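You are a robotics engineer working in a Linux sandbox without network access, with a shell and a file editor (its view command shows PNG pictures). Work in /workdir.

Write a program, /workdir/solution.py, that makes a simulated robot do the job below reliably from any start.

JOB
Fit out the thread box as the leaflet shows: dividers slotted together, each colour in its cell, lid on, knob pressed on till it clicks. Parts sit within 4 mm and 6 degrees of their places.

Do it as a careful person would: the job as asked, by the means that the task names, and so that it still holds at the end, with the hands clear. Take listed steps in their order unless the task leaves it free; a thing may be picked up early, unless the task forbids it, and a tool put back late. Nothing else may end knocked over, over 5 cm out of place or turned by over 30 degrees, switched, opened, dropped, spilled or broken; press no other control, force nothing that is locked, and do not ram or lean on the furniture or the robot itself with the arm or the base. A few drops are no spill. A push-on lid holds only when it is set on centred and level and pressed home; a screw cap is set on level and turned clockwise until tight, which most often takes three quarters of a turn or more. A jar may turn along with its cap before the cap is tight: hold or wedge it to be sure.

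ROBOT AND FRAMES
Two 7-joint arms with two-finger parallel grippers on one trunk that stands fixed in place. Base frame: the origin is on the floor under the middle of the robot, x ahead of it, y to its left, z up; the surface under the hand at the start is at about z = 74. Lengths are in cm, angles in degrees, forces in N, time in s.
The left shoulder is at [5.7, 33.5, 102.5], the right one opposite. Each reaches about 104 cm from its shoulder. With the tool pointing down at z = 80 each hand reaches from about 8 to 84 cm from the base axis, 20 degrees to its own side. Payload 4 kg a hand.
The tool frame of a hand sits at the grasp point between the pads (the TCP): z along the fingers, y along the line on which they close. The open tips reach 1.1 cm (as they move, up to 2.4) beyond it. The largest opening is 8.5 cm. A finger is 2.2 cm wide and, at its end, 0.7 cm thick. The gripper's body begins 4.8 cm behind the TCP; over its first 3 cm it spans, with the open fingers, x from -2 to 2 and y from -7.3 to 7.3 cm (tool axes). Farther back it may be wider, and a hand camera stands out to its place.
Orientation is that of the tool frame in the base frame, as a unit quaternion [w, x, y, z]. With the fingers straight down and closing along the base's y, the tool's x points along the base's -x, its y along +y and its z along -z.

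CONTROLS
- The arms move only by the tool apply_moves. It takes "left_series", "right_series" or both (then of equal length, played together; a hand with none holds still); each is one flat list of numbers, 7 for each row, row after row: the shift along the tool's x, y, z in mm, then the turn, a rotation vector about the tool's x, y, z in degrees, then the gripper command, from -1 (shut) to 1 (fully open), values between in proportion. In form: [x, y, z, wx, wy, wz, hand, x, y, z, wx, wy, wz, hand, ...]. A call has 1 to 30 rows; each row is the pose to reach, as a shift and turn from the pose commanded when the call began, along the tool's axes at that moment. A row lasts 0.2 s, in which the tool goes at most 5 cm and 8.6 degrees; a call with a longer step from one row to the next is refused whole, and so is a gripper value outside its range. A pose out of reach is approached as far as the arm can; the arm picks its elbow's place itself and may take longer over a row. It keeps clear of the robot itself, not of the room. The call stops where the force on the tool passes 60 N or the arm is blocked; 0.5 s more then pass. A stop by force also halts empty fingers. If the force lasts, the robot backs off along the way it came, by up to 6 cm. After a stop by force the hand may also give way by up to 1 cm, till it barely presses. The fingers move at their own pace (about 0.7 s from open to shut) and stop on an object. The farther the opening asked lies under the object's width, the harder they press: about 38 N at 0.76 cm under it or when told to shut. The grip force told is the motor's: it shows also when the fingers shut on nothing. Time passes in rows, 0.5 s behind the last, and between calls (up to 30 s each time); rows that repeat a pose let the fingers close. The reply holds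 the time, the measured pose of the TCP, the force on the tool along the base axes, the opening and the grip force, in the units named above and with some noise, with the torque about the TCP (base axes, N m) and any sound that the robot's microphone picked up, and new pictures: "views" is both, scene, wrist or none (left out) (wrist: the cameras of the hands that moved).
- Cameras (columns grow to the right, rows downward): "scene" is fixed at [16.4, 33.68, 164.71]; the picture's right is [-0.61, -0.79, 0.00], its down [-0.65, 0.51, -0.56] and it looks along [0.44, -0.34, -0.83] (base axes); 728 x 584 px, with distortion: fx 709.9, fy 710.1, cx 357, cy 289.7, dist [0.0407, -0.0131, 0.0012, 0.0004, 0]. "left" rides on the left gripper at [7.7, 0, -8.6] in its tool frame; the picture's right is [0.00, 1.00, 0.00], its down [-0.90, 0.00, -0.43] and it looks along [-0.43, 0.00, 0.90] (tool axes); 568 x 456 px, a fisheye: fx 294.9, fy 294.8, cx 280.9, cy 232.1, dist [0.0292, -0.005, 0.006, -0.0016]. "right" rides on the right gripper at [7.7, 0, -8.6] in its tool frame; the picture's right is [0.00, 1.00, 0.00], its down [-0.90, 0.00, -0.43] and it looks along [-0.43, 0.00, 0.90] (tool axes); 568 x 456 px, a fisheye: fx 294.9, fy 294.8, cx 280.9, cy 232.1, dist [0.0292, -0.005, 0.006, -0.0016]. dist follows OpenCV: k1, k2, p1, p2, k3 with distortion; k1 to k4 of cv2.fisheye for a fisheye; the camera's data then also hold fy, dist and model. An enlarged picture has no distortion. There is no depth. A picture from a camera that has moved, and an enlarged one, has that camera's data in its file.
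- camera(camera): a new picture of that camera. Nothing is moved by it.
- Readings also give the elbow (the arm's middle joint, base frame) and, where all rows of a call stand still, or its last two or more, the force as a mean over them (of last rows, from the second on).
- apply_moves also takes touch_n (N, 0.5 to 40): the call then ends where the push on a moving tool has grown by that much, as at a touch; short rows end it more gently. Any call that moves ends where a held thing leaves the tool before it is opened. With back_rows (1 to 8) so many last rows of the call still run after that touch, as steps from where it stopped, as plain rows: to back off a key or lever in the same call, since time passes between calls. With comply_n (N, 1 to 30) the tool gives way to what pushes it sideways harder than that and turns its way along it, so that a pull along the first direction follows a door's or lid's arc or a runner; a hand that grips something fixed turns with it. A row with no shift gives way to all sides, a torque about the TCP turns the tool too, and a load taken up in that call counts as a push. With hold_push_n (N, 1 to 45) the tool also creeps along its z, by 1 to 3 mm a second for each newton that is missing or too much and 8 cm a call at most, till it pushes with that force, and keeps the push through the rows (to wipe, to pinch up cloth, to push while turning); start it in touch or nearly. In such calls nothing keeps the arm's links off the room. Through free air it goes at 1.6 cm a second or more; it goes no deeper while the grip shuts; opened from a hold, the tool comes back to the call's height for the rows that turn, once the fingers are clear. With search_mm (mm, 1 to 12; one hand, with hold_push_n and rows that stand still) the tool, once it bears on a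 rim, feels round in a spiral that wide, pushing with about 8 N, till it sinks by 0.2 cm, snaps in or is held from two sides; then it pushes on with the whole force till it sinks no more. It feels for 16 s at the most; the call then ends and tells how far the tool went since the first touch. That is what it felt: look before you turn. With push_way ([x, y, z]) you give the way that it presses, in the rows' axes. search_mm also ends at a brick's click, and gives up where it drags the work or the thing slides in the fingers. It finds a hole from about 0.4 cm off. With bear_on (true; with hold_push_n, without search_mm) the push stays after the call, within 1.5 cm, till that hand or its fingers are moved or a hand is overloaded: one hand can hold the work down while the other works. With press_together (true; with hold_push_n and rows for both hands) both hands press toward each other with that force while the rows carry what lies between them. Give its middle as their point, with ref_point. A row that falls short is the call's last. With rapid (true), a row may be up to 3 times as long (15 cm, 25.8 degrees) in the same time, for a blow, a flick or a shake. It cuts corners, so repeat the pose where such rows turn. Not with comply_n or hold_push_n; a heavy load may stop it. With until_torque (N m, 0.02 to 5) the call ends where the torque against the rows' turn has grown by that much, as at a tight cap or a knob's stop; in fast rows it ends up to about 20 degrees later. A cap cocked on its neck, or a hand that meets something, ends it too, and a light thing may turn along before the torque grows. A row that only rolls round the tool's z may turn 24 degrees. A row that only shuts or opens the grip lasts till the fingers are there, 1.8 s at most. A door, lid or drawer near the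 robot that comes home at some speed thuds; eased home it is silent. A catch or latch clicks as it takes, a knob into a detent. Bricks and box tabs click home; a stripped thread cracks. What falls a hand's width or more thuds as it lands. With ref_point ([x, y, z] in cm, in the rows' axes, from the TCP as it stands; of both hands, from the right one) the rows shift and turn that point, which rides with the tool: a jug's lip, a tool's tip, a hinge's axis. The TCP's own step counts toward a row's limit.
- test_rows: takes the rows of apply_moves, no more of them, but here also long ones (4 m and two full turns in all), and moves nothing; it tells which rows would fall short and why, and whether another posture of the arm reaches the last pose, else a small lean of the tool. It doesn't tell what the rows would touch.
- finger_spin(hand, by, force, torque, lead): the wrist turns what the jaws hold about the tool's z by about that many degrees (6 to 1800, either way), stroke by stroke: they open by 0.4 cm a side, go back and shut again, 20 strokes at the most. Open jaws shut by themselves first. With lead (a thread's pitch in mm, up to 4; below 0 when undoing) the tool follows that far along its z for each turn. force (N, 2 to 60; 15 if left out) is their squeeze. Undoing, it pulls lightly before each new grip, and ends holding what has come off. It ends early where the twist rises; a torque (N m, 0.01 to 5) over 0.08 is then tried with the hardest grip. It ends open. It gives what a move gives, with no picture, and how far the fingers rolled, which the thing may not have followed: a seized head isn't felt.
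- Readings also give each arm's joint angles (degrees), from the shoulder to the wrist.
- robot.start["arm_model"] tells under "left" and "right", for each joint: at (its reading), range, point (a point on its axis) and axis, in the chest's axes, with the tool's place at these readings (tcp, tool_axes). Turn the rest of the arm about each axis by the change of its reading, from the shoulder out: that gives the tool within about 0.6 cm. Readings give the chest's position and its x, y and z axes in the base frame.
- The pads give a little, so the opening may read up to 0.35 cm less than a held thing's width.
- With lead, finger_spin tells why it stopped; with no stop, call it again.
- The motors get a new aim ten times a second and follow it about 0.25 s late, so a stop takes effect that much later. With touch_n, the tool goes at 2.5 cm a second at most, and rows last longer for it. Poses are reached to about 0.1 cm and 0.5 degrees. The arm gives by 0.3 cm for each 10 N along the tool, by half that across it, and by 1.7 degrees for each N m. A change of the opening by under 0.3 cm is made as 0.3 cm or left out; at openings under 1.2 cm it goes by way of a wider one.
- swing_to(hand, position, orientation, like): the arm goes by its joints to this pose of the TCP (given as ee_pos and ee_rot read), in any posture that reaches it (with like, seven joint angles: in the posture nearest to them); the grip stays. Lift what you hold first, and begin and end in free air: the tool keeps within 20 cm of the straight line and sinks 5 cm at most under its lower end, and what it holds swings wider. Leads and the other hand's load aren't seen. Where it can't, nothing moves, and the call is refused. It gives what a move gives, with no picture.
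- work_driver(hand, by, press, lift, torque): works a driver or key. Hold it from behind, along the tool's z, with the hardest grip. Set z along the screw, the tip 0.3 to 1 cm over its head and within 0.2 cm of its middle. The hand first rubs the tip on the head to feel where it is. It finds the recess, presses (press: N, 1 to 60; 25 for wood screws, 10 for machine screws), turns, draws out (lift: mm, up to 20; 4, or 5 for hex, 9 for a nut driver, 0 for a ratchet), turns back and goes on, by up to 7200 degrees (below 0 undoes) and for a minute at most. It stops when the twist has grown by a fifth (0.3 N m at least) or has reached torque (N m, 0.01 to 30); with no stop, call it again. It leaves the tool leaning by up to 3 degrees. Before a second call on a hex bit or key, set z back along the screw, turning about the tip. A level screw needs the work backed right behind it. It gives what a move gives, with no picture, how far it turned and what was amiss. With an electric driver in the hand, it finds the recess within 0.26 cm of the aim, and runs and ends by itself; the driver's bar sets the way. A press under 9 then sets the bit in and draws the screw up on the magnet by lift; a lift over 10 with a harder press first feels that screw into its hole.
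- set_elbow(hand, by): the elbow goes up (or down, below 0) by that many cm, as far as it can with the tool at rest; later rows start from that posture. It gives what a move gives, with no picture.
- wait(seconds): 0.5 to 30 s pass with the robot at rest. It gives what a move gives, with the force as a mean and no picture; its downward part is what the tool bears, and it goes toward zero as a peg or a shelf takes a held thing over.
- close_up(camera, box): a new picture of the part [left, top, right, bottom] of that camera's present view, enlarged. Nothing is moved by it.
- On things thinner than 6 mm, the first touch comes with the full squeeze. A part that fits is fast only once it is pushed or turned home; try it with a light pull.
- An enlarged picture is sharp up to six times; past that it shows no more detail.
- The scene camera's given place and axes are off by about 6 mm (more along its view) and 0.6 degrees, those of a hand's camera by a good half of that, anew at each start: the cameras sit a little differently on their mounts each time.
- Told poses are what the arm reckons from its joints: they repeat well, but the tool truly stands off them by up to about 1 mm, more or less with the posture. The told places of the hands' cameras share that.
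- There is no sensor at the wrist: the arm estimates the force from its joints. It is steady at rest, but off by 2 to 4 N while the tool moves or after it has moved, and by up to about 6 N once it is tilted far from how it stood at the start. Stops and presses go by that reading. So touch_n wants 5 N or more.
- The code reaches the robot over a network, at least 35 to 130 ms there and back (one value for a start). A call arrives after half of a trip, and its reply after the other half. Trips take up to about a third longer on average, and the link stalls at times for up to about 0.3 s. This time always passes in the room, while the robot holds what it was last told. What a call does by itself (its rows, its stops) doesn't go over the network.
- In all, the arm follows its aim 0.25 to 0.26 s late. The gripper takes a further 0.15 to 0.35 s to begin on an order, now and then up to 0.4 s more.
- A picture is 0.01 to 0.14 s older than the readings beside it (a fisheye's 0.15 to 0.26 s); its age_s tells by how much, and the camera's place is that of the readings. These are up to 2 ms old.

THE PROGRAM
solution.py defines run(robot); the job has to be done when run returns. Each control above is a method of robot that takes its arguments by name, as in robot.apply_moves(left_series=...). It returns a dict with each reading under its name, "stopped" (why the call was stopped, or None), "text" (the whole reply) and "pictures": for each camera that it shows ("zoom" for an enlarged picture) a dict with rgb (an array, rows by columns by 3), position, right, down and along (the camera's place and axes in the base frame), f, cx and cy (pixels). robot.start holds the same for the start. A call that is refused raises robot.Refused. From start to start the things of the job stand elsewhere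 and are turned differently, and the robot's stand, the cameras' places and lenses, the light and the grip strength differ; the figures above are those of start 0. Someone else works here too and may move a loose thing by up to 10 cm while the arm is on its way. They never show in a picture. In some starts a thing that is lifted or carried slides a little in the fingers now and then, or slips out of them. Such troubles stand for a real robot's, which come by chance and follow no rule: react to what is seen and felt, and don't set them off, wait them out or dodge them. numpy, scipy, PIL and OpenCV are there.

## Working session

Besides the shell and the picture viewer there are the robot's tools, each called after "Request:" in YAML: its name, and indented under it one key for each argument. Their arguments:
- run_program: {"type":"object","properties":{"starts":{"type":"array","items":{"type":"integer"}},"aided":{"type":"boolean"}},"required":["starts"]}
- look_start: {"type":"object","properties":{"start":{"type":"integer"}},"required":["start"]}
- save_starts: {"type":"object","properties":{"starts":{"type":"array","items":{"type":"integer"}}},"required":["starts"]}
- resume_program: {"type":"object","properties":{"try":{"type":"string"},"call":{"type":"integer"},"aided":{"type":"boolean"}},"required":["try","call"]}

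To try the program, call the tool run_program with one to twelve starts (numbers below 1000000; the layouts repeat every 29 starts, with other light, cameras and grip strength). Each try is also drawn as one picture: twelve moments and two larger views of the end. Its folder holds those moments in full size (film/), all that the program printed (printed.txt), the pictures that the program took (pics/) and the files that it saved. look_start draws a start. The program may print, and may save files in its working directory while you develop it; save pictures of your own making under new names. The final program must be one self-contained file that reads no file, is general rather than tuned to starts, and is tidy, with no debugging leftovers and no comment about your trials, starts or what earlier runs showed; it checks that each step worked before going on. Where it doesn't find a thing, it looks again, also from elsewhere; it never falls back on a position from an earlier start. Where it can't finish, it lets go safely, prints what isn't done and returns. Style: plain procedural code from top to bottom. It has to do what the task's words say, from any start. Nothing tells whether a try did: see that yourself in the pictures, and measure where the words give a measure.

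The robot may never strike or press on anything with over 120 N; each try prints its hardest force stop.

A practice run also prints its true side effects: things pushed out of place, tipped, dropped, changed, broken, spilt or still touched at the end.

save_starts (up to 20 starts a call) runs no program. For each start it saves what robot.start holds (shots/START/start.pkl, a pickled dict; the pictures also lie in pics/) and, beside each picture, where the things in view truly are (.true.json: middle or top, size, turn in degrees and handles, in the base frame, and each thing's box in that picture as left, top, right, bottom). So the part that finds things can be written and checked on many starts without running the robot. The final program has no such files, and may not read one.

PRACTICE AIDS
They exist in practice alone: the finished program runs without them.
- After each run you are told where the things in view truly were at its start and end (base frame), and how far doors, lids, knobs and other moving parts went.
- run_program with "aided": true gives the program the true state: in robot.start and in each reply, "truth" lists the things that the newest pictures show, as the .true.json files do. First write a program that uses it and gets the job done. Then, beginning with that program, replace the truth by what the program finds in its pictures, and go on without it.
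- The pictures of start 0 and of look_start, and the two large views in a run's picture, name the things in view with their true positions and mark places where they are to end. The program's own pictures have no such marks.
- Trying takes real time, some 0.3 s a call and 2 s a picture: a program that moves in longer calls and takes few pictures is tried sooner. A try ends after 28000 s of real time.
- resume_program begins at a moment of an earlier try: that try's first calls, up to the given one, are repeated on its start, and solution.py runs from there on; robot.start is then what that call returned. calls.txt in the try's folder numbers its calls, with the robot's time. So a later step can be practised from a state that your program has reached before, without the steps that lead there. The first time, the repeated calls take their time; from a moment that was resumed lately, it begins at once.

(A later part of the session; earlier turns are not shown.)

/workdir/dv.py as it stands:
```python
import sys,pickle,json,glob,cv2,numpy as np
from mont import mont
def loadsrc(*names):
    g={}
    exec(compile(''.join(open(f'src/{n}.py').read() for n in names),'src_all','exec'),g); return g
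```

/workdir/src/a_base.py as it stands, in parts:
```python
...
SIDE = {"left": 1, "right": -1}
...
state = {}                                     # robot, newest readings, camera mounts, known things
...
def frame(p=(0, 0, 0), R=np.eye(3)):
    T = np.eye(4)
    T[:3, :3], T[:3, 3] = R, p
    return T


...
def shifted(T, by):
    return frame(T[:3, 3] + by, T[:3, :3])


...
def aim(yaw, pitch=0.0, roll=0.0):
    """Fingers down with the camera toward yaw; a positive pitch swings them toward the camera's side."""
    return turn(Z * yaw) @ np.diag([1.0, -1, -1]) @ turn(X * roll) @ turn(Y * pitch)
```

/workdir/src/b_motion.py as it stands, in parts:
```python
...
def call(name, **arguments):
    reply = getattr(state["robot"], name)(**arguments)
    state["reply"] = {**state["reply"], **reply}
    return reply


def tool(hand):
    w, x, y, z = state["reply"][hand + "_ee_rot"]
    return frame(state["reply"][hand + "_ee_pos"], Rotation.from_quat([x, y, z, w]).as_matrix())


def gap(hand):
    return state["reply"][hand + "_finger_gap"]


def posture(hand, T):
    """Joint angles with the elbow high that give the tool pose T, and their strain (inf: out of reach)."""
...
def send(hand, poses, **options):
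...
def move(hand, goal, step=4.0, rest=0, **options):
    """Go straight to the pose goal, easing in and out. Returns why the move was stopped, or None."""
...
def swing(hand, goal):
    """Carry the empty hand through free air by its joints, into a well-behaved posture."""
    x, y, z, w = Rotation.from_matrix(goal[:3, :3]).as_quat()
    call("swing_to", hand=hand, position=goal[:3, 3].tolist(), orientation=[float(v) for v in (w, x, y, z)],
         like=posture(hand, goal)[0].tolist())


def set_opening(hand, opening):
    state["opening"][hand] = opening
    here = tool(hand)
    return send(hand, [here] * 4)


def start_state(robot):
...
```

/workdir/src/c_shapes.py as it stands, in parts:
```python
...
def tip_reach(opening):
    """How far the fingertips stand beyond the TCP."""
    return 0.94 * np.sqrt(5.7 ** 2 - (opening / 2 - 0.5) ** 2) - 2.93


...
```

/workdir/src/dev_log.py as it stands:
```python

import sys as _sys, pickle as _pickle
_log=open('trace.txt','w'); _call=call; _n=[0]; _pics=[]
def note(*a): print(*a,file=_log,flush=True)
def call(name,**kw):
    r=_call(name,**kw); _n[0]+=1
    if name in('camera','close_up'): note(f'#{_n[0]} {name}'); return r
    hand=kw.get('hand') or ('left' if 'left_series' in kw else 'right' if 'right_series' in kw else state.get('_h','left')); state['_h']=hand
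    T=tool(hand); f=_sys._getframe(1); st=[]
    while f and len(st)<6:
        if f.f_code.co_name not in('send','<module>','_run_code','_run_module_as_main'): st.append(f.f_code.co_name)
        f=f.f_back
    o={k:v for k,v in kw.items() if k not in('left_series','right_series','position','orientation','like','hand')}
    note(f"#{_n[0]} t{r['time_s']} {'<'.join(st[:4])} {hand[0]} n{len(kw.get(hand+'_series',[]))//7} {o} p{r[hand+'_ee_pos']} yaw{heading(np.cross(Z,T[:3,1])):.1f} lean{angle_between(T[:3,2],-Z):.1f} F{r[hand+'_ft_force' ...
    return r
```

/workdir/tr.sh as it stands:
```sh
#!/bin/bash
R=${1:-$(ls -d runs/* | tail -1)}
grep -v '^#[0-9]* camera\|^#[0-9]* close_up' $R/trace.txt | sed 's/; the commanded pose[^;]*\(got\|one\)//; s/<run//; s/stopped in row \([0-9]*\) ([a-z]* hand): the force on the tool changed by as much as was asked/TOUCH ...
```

```bash
cd /workdir; ./tr.sh | cut -c1-260; ls runs/014_start0/pics | grep png
```

```text
#1 t8.7 swing l n0 p[34.0, 31.98, 106.02] yaw0.2 lean0.1 F[1.1, -0.8, -1.1] g8.51/0.1 q[-88, 14, -103, 106, 13, 78, -18]  
pitch 0
#2 t16.6 swing r n0 p[63.71, -36.27, 90.59] yaw0.0 lean0.0 F[-0.5, -0.6, 0.8] g8.51/0.1 q[-6, 43, -5, 69, 4, 68, 1]  
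#3 t19.0 set_opening r n4 p[63.71, -36.27, 90.61] yaw0.0 lean0.0 F[-0.6, -0.6, 0.7] g2.05/0.0 q[-6, 43, -5, 69, 4, 68, 1]  
#4 t20.6 move r n5 {'views': 'wrist'} p[69.71, -36.34, 85.59] yaw0.0 lean0.0 F[-0.6, -0.4, 0.4] g2.05/0.2 q[-5, 54, -4, 55, 4, 71, 1]  
#5 t23.0 move r n9 {'touch_n': 6} p[69.7, -36.29, 83.57] yaw0.0 lean0.0 F[0.0, -1.2, 1.0] g2.05/0.0 q[-5, 56, -4, 56, 4, 68, 1]  
#6 t25.0 set_opening r n4 p[69.71, -36.31, 83.61] yaw0.0 lean0.0 F[0.0, -1.2, 1.2] g0.49/35.0 q[-5, 56, -4, 56, 4, 68, 1]  
   TRUTH lid [([69.7, -36.2, 78.2], -86.0, 0), ([51.7, -47.2, 75.7], 43.0, 0)]
#8 t27.0 move r n6 p[69.69, -36.3, 90.62] yaw0.0 lean0.0 F[0.3, -0.9, -1.8] g0.49/34.9 q[-5, 52, -4, 51, 3, 77, 1]  
#9 t28.6 run r n0 {'seconds': 1} p[69.66, -36.3, 90.59] yaw0.0 lean0.0 F[0.2, -0.9, -1.8] g0.49/35.4 q[-5, 52, -4, 51, 3, 77, 1]  
   TRUTH lid [([69.7, -36.2, 85.2], -86.0, 0), ([51.7, -47.2, 75.7], 43.0, 0)]
#12 t33.2 move r n19 p[63.01, -7.97, 91.59] yaw11.9 lean0.3 F[-0.3, -2.1, -1.0] g0.49/34.6 q[20, 49, -8, 55, 6, 76, -15]  
#13 t34.4 move r n3 p[62.99, -8.02, 89.21] yaw11.9 lean0.3 F[-0.7, -1.3, -0.7] g0.49/34.7 q[20, 50, -8, 57, 6, 73, -15]  
   TRUTH lid [([63.0, -8.0, 83.8], -74.0, 0), ([51.7, -47.2, 75.7], 43.0, 0)]
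#16 t39.4 move r n22 {'touch_n': 10} p[63.02, -7.97, 85.0] yaw11.9 lean0.3 F[-0.6, -1.2, 1.9] g0.49/35.1 q[20, 53, -7, 60, 6, 68, -16] TOUCH21 
#17 t40.5 run r n0 {'seconds': 0.5} p[63.02, -7.97, 85.0] yaw11.9 lean0.3 F[-0.7, -1.2, 1.7] g0.49/34.7 q[20, 53, -7, 60, 6, 68, -16]  
#18 t42.3 set_opening r n4 p[63.01, -7.97, 84.99] yaw12.2 lean0.1 F[-0.2, -1.1, 1.1] g2.01/0.1 q[20, 53, -8, 60, 6, 67, -15]  
#19 t43.5 move r n3 p[62.96, -8.02, 92.96] yaw12.2 lean0.2 F[-0.2, -0.5, -0.2] g2.01/0.1 q[20, 49, -8, 54, 6, 78, -14]  
   TRUTH window lid [([63.0, -7.9, 79.6], -73.0, 0)]
#21 t45.6 set_opening r n4 p[62.99, -7.99, 92.98] yaw12.2 lean0.1 F[-0.4, -0.7, -0.1] g4.48/0.0 q[20, 49, -8, 53, 6, 78, -14]  
#22 t48.8 move r n13 p[51.67, -47.23, 91.98] yaw-0.1 lean0.1 F[-0.3, -0.3, 0.3] g4.48/0.1 q[-20, 30, -4, 91, 2, 59, 16]  
#23 t50.6 move r n6 p[51.67, -47.18, 79.94] yaw0.0 lean0.0 F[-0.7, -1.8, 1.0] g4.48/0.2 q[-19, 40, -3, 99, 3, 41, 15]  
#24 t52.2 move r n5 {'touch_n': 8} p[51.74, -47.21, 77.99] yaw0.0 lean0.1 F[0.0, -1.0, 1.5] g4.48/0.0 q[-19, 42, -3, 99, 3, 39, 15]  
#25 t54.4 set_opening r n4 p[51.74, -47.2, 78.01] yaw0.0 lean0.1 F[0.0, -1.1, 1.5] g0.0/25.1 q[-19, 42, -3, 99, 3, 39, 15]  
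   TRUTH knob [([60.6, -45.2, 75.7], 37.0, 0)]
#27 t56.3 move r n5 p[51.62, -47.15, 92.04] yaw0.0 lean0.1 F[-1.0, -2.2, -0.4] g0.0/24.8 q[-20, 30, -3, 91, 2, 59, 16]  
#28 t59.5 move r n13 p[62.96, -7.93, 89.92] yaw0.0 lean0.2 F[0.0, -1.8, 0.2] g0.0/25.3 q[22, 50, -3, 56, 3, 74, -25]  
#29 t60.7 move r n3 p[63.04, -7.92, 87.06] yaw0.0 lean0.4 F[-1.1, -1.7, 0.0] g0.0/25.7 q[22, 51, -3, 59, 2, 69, -25]  
#30 t61.9 move r n3 p[62.97, -7.86, 87.08] yaw0.0 lean0.3 F[-0.8, -2.1, 1.2] g0.0/25.3 q[22, 51, -3, 59, 3, 70, -25]  
   TRUTH knob [([60.6, -45.2, 75.7], 37.0, 0)]
#32 t65.2 move r n13 {'touch_n': 6} p[63.06, -7.89, 85.59] yaw0.0 lean0.3 F[-1.3, -1.1, 1.8] g0.0/25.2 q[22, 52, -3, 59, 3, 68, -25]  
   TRUTH knob [([60.6, -45.2, 75.7], 37.0, 0)]
#34 t67.9 run r n10 {'hold_push_n': 25} p[63.17, -7.83, 85.36] yaw0.0 lean0.5 F[-7.9, -4.0, 24.8] g0.0/28.0 q[22, 52, -3, 60, 3, 67, -25]  
   TRUTH knob [([60.6, -45.2, 75.7], 37.0, 0)]
#36 t70.6 run r n10 {'hold_push_n': 25} p[63.17, -7.83, 85.36] yaw0.0 lean0.5 F[-7.7, -3.9, 24.8] g0.0/27.2 q[22, 52, -3, 60, 3, 67, -25]  
   TRUTH knob [([60.6, -45.2, 75.7], 37.0, 0)]
#38 t73.9 set_opening r n4 p[63.18, -7.88, 85.51] yaw0.0 lean0.5 F[-0.6, -0.6, 0.4] g4.48/0.1 q[22, 52, -3, 60, 3, 67, -25]  
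#39 t75.1 move r n3 p[63.05, -7.88, 91.63] yaw-0.0 lean0.3 F[-0.7, -1.6, -0.9] g4.48/0.0 q[22, 49, -3, 54, 2, 76, -25]  
   TRUTH knob [([60.6, -45.2, 75.7], 37.0, 0)]
000_left.png
000_right.png
000_scene.png
006_right.png
010_right.png
014_right.png
015_scene.png
019_right.png
020_scene.png
026_right.png
034_right.png
041_right.png
043_right.png
046_right.png
048_right.png
052_right.png
```

View /workdir/runs/014_start0/film.png

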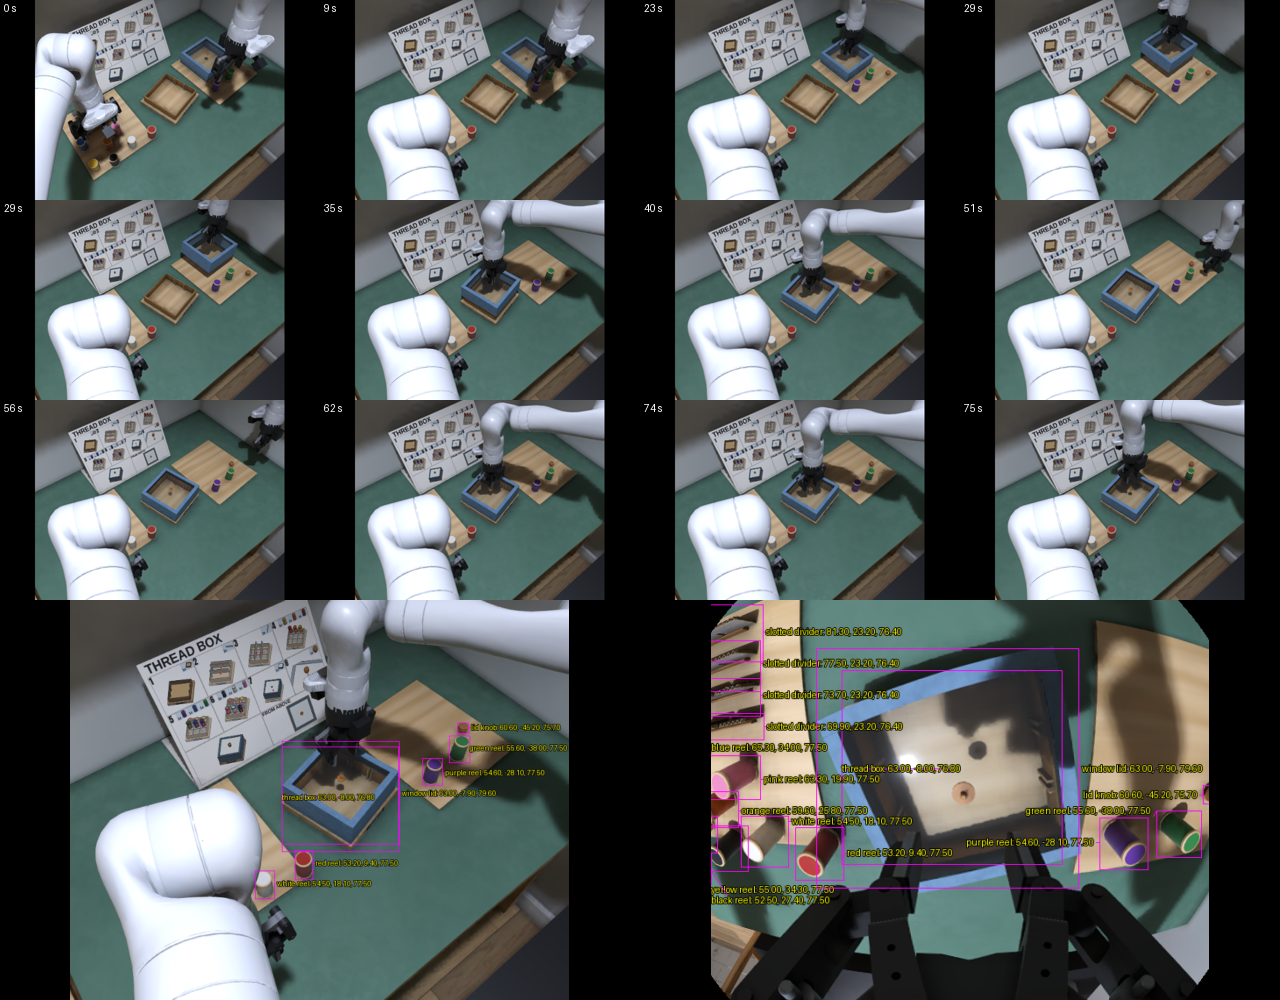

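```bash
cd /workdir; sed -n 18,40p runs/014_start0/calls.txt | cut -c1-150; cat > src/t_mech3.py <<'EOF'
def tr(name,r=None):
    r=r or state['reply']
    return [(t['centre'],t['yaw'],t['tilt']) for t in r.get('truth',[]) if name in t['name']]
def snap(name,hand):
    r=call('camera',camera=hand); note('   TRUTH',name,tr(name,r)); return tr(name,r)
def run(robot):
    state.update(robot=robot, reply=robot.start, opening={'left':8.5,'right':2}, shoulder={'left':np.array([5.7,33.5,102.5]),'right':np.array([5.7,-33.5,102.5])})
    def at(tipP,R,op): return frame(np.array(tipP)-R[:,2]*tip_reach(op),R)
    h='right'; call('wait',seconds=.5)
    lid=np.array(snap('window lid',h)[0][0])
    set_opening(h,4.5)
    k=np.array(snap('knob',h)[0][0]) if tr('knob') else np.array([51.7, -47.2, 75.7])
    for dz in (14,8,4,2,2):
        G=at(k-Z*.1,aim(0),2.4); move(h,shifted(G,Z*dz),rest=2); k=np.array(snap('knob',h)[0][0])
    G=at(k-Z*.1,aim(0),2.4)
    move(h,G,step=.5,touch_n=8); set_opening(h,0); snap('knob',h)
    move(h,shifted(G,Z*14)); G=at(lid+Z*(2.9+1.0),aim(0),2.4); move(h,shifted(G,Z*4)); move(h,shifted(G,Z*1.2),rest=2);move(h,shifted(G,Z*1.2),rest=2); snap('knob',h)
    move(h,shifted(G,-Z*.3),step=.15,touch_n=6); snap('knob',h)
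    send(h,[tool(h)]*10,hold_push_n=15); snap('knob',h)
    send(h,[tool(h)]*10,hold_push_n=25); snap('knob',h)
    send(h,[tool(h)]*10,hold_push_n=35); snap('knob',h)
    move(h,shifted(tool(h),Z*1),step=.15,touch_n=6); snap('knob',h); snap('window',h); move(h,shifted(tool(h),-Z*1),step=.15,touch_n=6)
    set_opening(h,4.5); move(h,shifted(tool(h),Z*8)); snap('knob',h)
EOF
cat src/a_base.py src/b_motion.py src/c_shapes.py src/dev_log.py src/t_mech3.py > solution.py
```

```text
18 42.3 s apply_moves
19 43.5 s apply_moves
20 43.6 s camera
21 45.6 s apply_moves
22 48.8 s apply_moves
23 50.6 s apply_moves
24 52.2 s apply_moves
25 54.4 s apply_moves
26 54.5 s camera
27 56.3 s apply_moves
28 59.5 s apply_moves
29 60.7 s apply_moves
30 61.9 s apply_moves
31 62.0 s camera
32 65.2 s apply_moves
33 65.3 s camera
34 67.9 s apply_moves
35 68.0 s camera
36 70.6 s apply_moves
37 70.7 s camera
38 73.9 s apply_moves
39 75.1 s apply_moves
40 75.2 s camera
```

Request:
resume_program:
  try: "014_start0"
  call: 19
  aided: true

```text
start 0: the program ran to its end; ended at 87 s after 37 calls; force stops 0; side effects: none; picture: runs/015_start0/film.png
truly, at the start (base frame, cm): thread box middle [63.0, -8.0, 76.8], turned -74.0 degrees; slotted divider middle [69.9, 23.2, 76.4], turned -90.0 degrees; slotted divider middle [73.7, 23.2, 76.4], turned -90.0 degrees; slotted divider middle [77.5, 23.2, 76.4], turned -90.0 degrees; slotted divider middle [81.3, 23.2, 76.4], turned -90.0 degrees; red reel middle [53.2, 9.4, 77.5], turned -90.0 degrees; orange reel middle [59.6, 25.8, 77.5], turned 0.0 degrees; yellow reel middle [55.0, 34.3, 77.5], turned -169.0 degrees; green reel middle [55.6, -38.0, 77.5], turned -174.0 degrees; blue reel middle [65.3, 34.0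, 77.5], turned -30.0 degrees; purple reel middle [54.6, -28.1, 77.5], turned -119.0 degrees; pink reel middle [63.3, 19.9, 77.5], turned -90.0 degrees; white reel middle [54.5, 18.1, 77.5], turned 87.0 degrees; black reel middle [52.5, 27.4, 77.5], turned 43.0 degrees; window lid middle [69.7, -36.3, 78.2], turned -86.0 degrees; lid knob middle [51.7, -47.2, 75.7], turned 43.0 degrees
truly, at the end (base frame, cm): thread box middle [63.0, -8.0, 76.8], turned -74.0 degrees; slotted divider middle [69.9, 23.2, 76.4], turned -90.0 degrees; slotted divider middle [73.7, 23.2, 76.4], turned -90.0 degrees; slotted divider middle [77.5, 23.2, 76.4], turned -90.0 degrees; slotted divider middle [81.3, 23.2, 76.4], turned -90.0 degrees; red reel middle [53.2, 9.4, 77.5], turned -90.0 degrees; orange reel middle [59.6, 25.8, 77.5], turned 0.0 degrees; yellow reel middle [55.0, 34.3, 77.5], turned -169.0 degrees; green reel middle [55.6, -38.0, 77.5], turned -174.0 degrees; blue reel middle [65.3, 34.0, 77.5], turned -30.0 degrees; purple reel middle [54.6, -28.1, 77.5], turned -119.0 degrees; pink reel middle [63.3, 19.9, 77.5], turned -90.0 degrees; white reel middle [54.5, 18.1, 77.5], turned 87.0 degrees; black reel middle [52.5, 27.4, 77.5], turned 43.0 degrees; window lid middle [63.1, -7.9, 79.6], turned -74.0 degrees; lid knob middle [63.1, -7.8, 83.7], turned 38.0 degrees
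```

```bash
cd /workdir; ./tr.sh | cut -c1-300; ls runs/015_start0/pics | grep png | tr '\n' ' '
```

```text
#1 t44.6 run l n0 {'seconds': 0.5} p[34.01, 31.97, 106.02] yaw0.2 lean0.1 F[1.0, -0.6, -1.3] g8.51/0.1 q[-88, 14, -103, 106, 13, 78, -18]  
   TRUTH window lid [([63.0, -7.9, 79.6], -73.0, 0)]
#3 t46.5 set_opening r n4 p[62.99, -8.01, 92.92] yaw12.2 lean0.1 F[-0.4, -0.7, 0.0] g4.48/0.0 q[20, 49, -8, 53, 6, 78, -14]  
   TRUTH knob [([51.7, -47.2, 75.7], 43.0, 0)]
#5 t50.2 move r n15 p[51.68, -47.2, 91.98] yaw0.0 lean0.3 F[-0.4, 0.0, 0.8] g4.48/0.0 q[-20, 30, -4, 91, 2, 59, 16]  
   TRUTH knob [([51.7, -47.2, 75.7], 43.0, 0)]
#7 t51.7 move r n4 p[51.69, -47.18, 86.0] yaw0.0 lean0.3 F[-0.1, -2.0, 0.4] g4.48/0.1 q[-19, 35, -3, 95, 3, 50, 15]  
   TRUTH knob [([51.7, -47.2, 75.7], 43.0, 0)]
#9 t53.2 move r n4 p[51.65, -47.19, 82.04] yaw0.0 lean0.2 F[0.1, -1.3, 0.9] g4.48/0.1 q[-20, 38, -3, 98, 2, 44, 15]  
   TRUTH knob [([60.6, -45.2, 75.7], 37.0, 0)]
#11 t54.9 move r n5 p[60.62, -45.19, 79.94] yaw-0.0 lean0.2 F[0.0, -1.2, 0.5] g4.48/0.1 q[-14, 48, -2, 80, 2, 51, 11]  
   TRUTH knob [([60.6, -45.2, 75.7], 37.0, 0)]
#13 t56.2 move r n3 p[60.62, -45.2, 79.97] yaw-0.0 lean0.2 F[0.0, -1.3, 0.6] g4.48/0.0 q[-14, 48, -2, 80, 2, 51, 11]  
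   TRUTH knob [([60.6, -45.2, 75.7], 37.0, 0)]
#15 t58.0 move r n5 {'touch_n': 8} p[60.59, -45.27, 77.98] yaw-0.1 lean0.4 F[0.2, -1.5, 1.5] g4.48/0.0 q[-14, 50, -2, 80, 2, 50, 11]  
#16 t60.0 set_opening r n4 p[60.59, -45.26, 77.99] yaw-0.1 lean0.3 F[0.2, -1.6, 1.5] g2.36/38.0 q[-14, 50, -2, 80, 2, 50, 11]  
   TRUTH knob [([60.6, -45.2, 75.8], 37.0, 2)]
#18 t61.7 move r n5 p[60.63, -45.14, 92.02] yaw-0.1 lean0.3 F[-1.2, -1.4, -0.9] g2.36/37.7 q[-14, 40, -2, 72, 2, 68, 11]  
#19 t64.7 move r n12 p[62.9, -7.95, 89.98] yaw0.3 lean0.1 F[-0.6, -1.6, 0.9] g2.36/38.2 q[23, 50, -2, 57, 2, 73, -24]  
#20 t66.0 move r n3 p[62.97, -7.85, 87.09] yaw-0.2 lean0.3 F[-0.7, -1.2, 0.1] g2.36/38.3 q[23, 51, -2, 59, 2, 70, -25]  
#21 t67.2 move r n3 p[62.97, -7.85, 87.1] yaw-0.2 lean0.3 F[-0.7, -1.1, 0.1] g2.36/37.6 q[23, 51, -2, 59, 2, 70, -25]  
   TRUTH knob [([63.0, -7.8, 84.9], 37.0, 2)]
#23 t70.3 move r n13 {'touch_n': 6} p[63.03, -7.93, 85.98] yaw0.2 lean0.2 F[-1.1, -2.5, 3.1] g2.36/37.5 q[23, 52, -2, 60, 2, 69, -24] TOUCH12 
   TRUTH knob [([63.0, -7.9, 83.7], 38.0, 1)]
#25 t73.0 run r n10 {'hold_push_n': 15} p[63.1, -7.91, 85.91] yaw0.2 lean0.5 F[-3.1, -4.0, 14.4] g2.36/37.6 q[23, 52, -2, 60, 2, 68, -25]  
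   TRUTH knob [([63.1, -7.9, 83.7], 38.0, 1)]
#27 t75.9 run r n10 {'hold_push_n': 25} p[63.06, -7.9, 85.82] yaw0.2 lean0.5 F[-8.1, -5.4, 24.7] g2.36/37.3 q[23, 52, -2, 60, 2, 68, -25]  heard: snap
   TRUTH knob [([63.1, -7.9, 83.6], 37.0, 0)]
#29 t78.6 run r n10 {'hold_push_n': 35} p[63.23, -7.89, 84.59] yaw0.1 lean0.7 F[-7.6, -6.6, 34.8] g2.36/37.7 q[23, 53, -2, 61, 2, 66, -25]  
   TRUTH knob [([63.1, -7.9, 83.5], 38.0, 0)]
#31 t81.1 move r n9 {'touch_n': 6} p[63.23, -7.89, 84.6] yaw0.1 lean0.6 F[-2.5, -4.2, 21.0] g2.36/37.5 q[23, 53, -2, 61, 2, 66, -25]  
   TRUTH knob [([63.1, -7.9, 83.5], 38.0, 0)]
   TRUTH window [([63.1, -7.9, 79.5], -74.0, 0)]
#34 t83.1 move r n9 {'touch_n': 6} p[63.25, -7.88, 84.75] yaw0.1 lean0.7 F[-0.8, -1.6, 6.6] g2.36/37.5 q[23, 52, -2, 61, 2, 66, -25] TOUCH6 heard: pop
#35 t85.6 set_opening r n4 p[63.25, -7.87, 84.77] yaw0.1 lean0.6 F[-0.5, -1.3, 1.3] g4.56/0.1 q[23, 52, -2, 61, 2, 66, -25]  
#36 t86.8 move r n3 p[63.26, -7.93, 92.55] yaw0.1 lean0.7 F[-0.6, -1.0, -0.4] g4.56/0.0 q[23, 49, -2, 54, 2, 77, -24]  
   TRUTH knob [([63.1, -7.8, 83.7], 38.0, 0)]
028_right.png 031_right.png 033_right.png 036_right.png 038_right.png 040_right.png 042_right.png 046_right.png 052_right.png 055_right.png 057_right.png 060_right.png 062_right.png 065_right.png 066_right.png 071_right.png 
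```

```bash
cd /workdir; cat > src/t_survey.py <<'EOF'
import pickle,time
LENS=frame((7.7,0,-8.6),np.array([[0,1,0],[-0.9028,0,-0.43],[-0.43,0,0.9028]]).T)
def view_pose(R,target,dist):
    return frame(np.array(target,float)-dist*R@LENS[:3,2]-R@LENS[:3,3],R)
VIEWS=[(-80,0,60,22,35),(-20,25,66,8,32),(0,25,73,28,34),(0,25,52,32,34),(80,0,60,18,35),(140,0,63,12,32)]
def run(robot):
    start_state(robot); log=[]; t0=time.time()
    for hand in SIDE: swing(hand,frame((34,31*SIDE[hand],106),aim(0)))
    for hand in ('right','left'):
        s=SIDE[hand]
        for yaw,pitch,x,y,dist in VIEWS:
            T=view_pose(aim(yaw*s,pitch),(x,y*s,76),dist)
            st=move(hand,T,rest=2,views='wrist')
            r=state['reply']
            log.append(dict(hand=hand,pic=r['pictures'][hand],gap=gap(hand),tool=tool(hand),truth=r.get('truth')))
        move(hand,frame((34,31*s,106),aim(0)))
    pickle.dump(log,open('log.pkl','wb')); print(round(t0),round(time.time()))
EOF
cat src/a_base.py src/b_motion.py src/c_shapes.py src/dev_log.py src/t_survey.py > solution.py
python - <<'EOF'
from dv import *
g=loadsrc('a_base','b_motion','t_survey'); globals().update(g)
state['shoulder']={'left':np.array([5.7,33.5,102.5]),'right':np.array([5.7,-33.5,102.5])}
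for yaw,pitch,x,y,dist in VIEWS:
    T=view_pose(aim(yaw,pitch),(x,y,76),dist); q,c=posture('left',T); print(T[:3,3].round(),q.round(),round(c,2),(T@LENS)[:3,3].round())
EOF
```

```text
[61. 15. 99.] [16. 41. -7. 57.  5. 82. 59.] 0.0 [ 63.   7. 108.]
[63.  9. 97.] [ 18.  30.  -9.  86.  11.  39. -12.] 0.0 [ 66.   8. 108.]
[70. 28. 99.] [  1.  32.  -9.  79.  11.  45. -13.] 0.0 [ 73.  28. 110.]
[49. 32. 99.] [-29.   7. -36. 118.  11.  32. -14.] 0.0 [ 52.  32. 110.]
[61. 25. 99.] [  5.  37.  -7.  64.   5.  79. -92.] 0.0 [ 63.  33. 108.]
[58. 16. 96.] [  39.   42.   43.   69.  -28.   78. -139.] 0.9 [ 52.  21. 105.]
```

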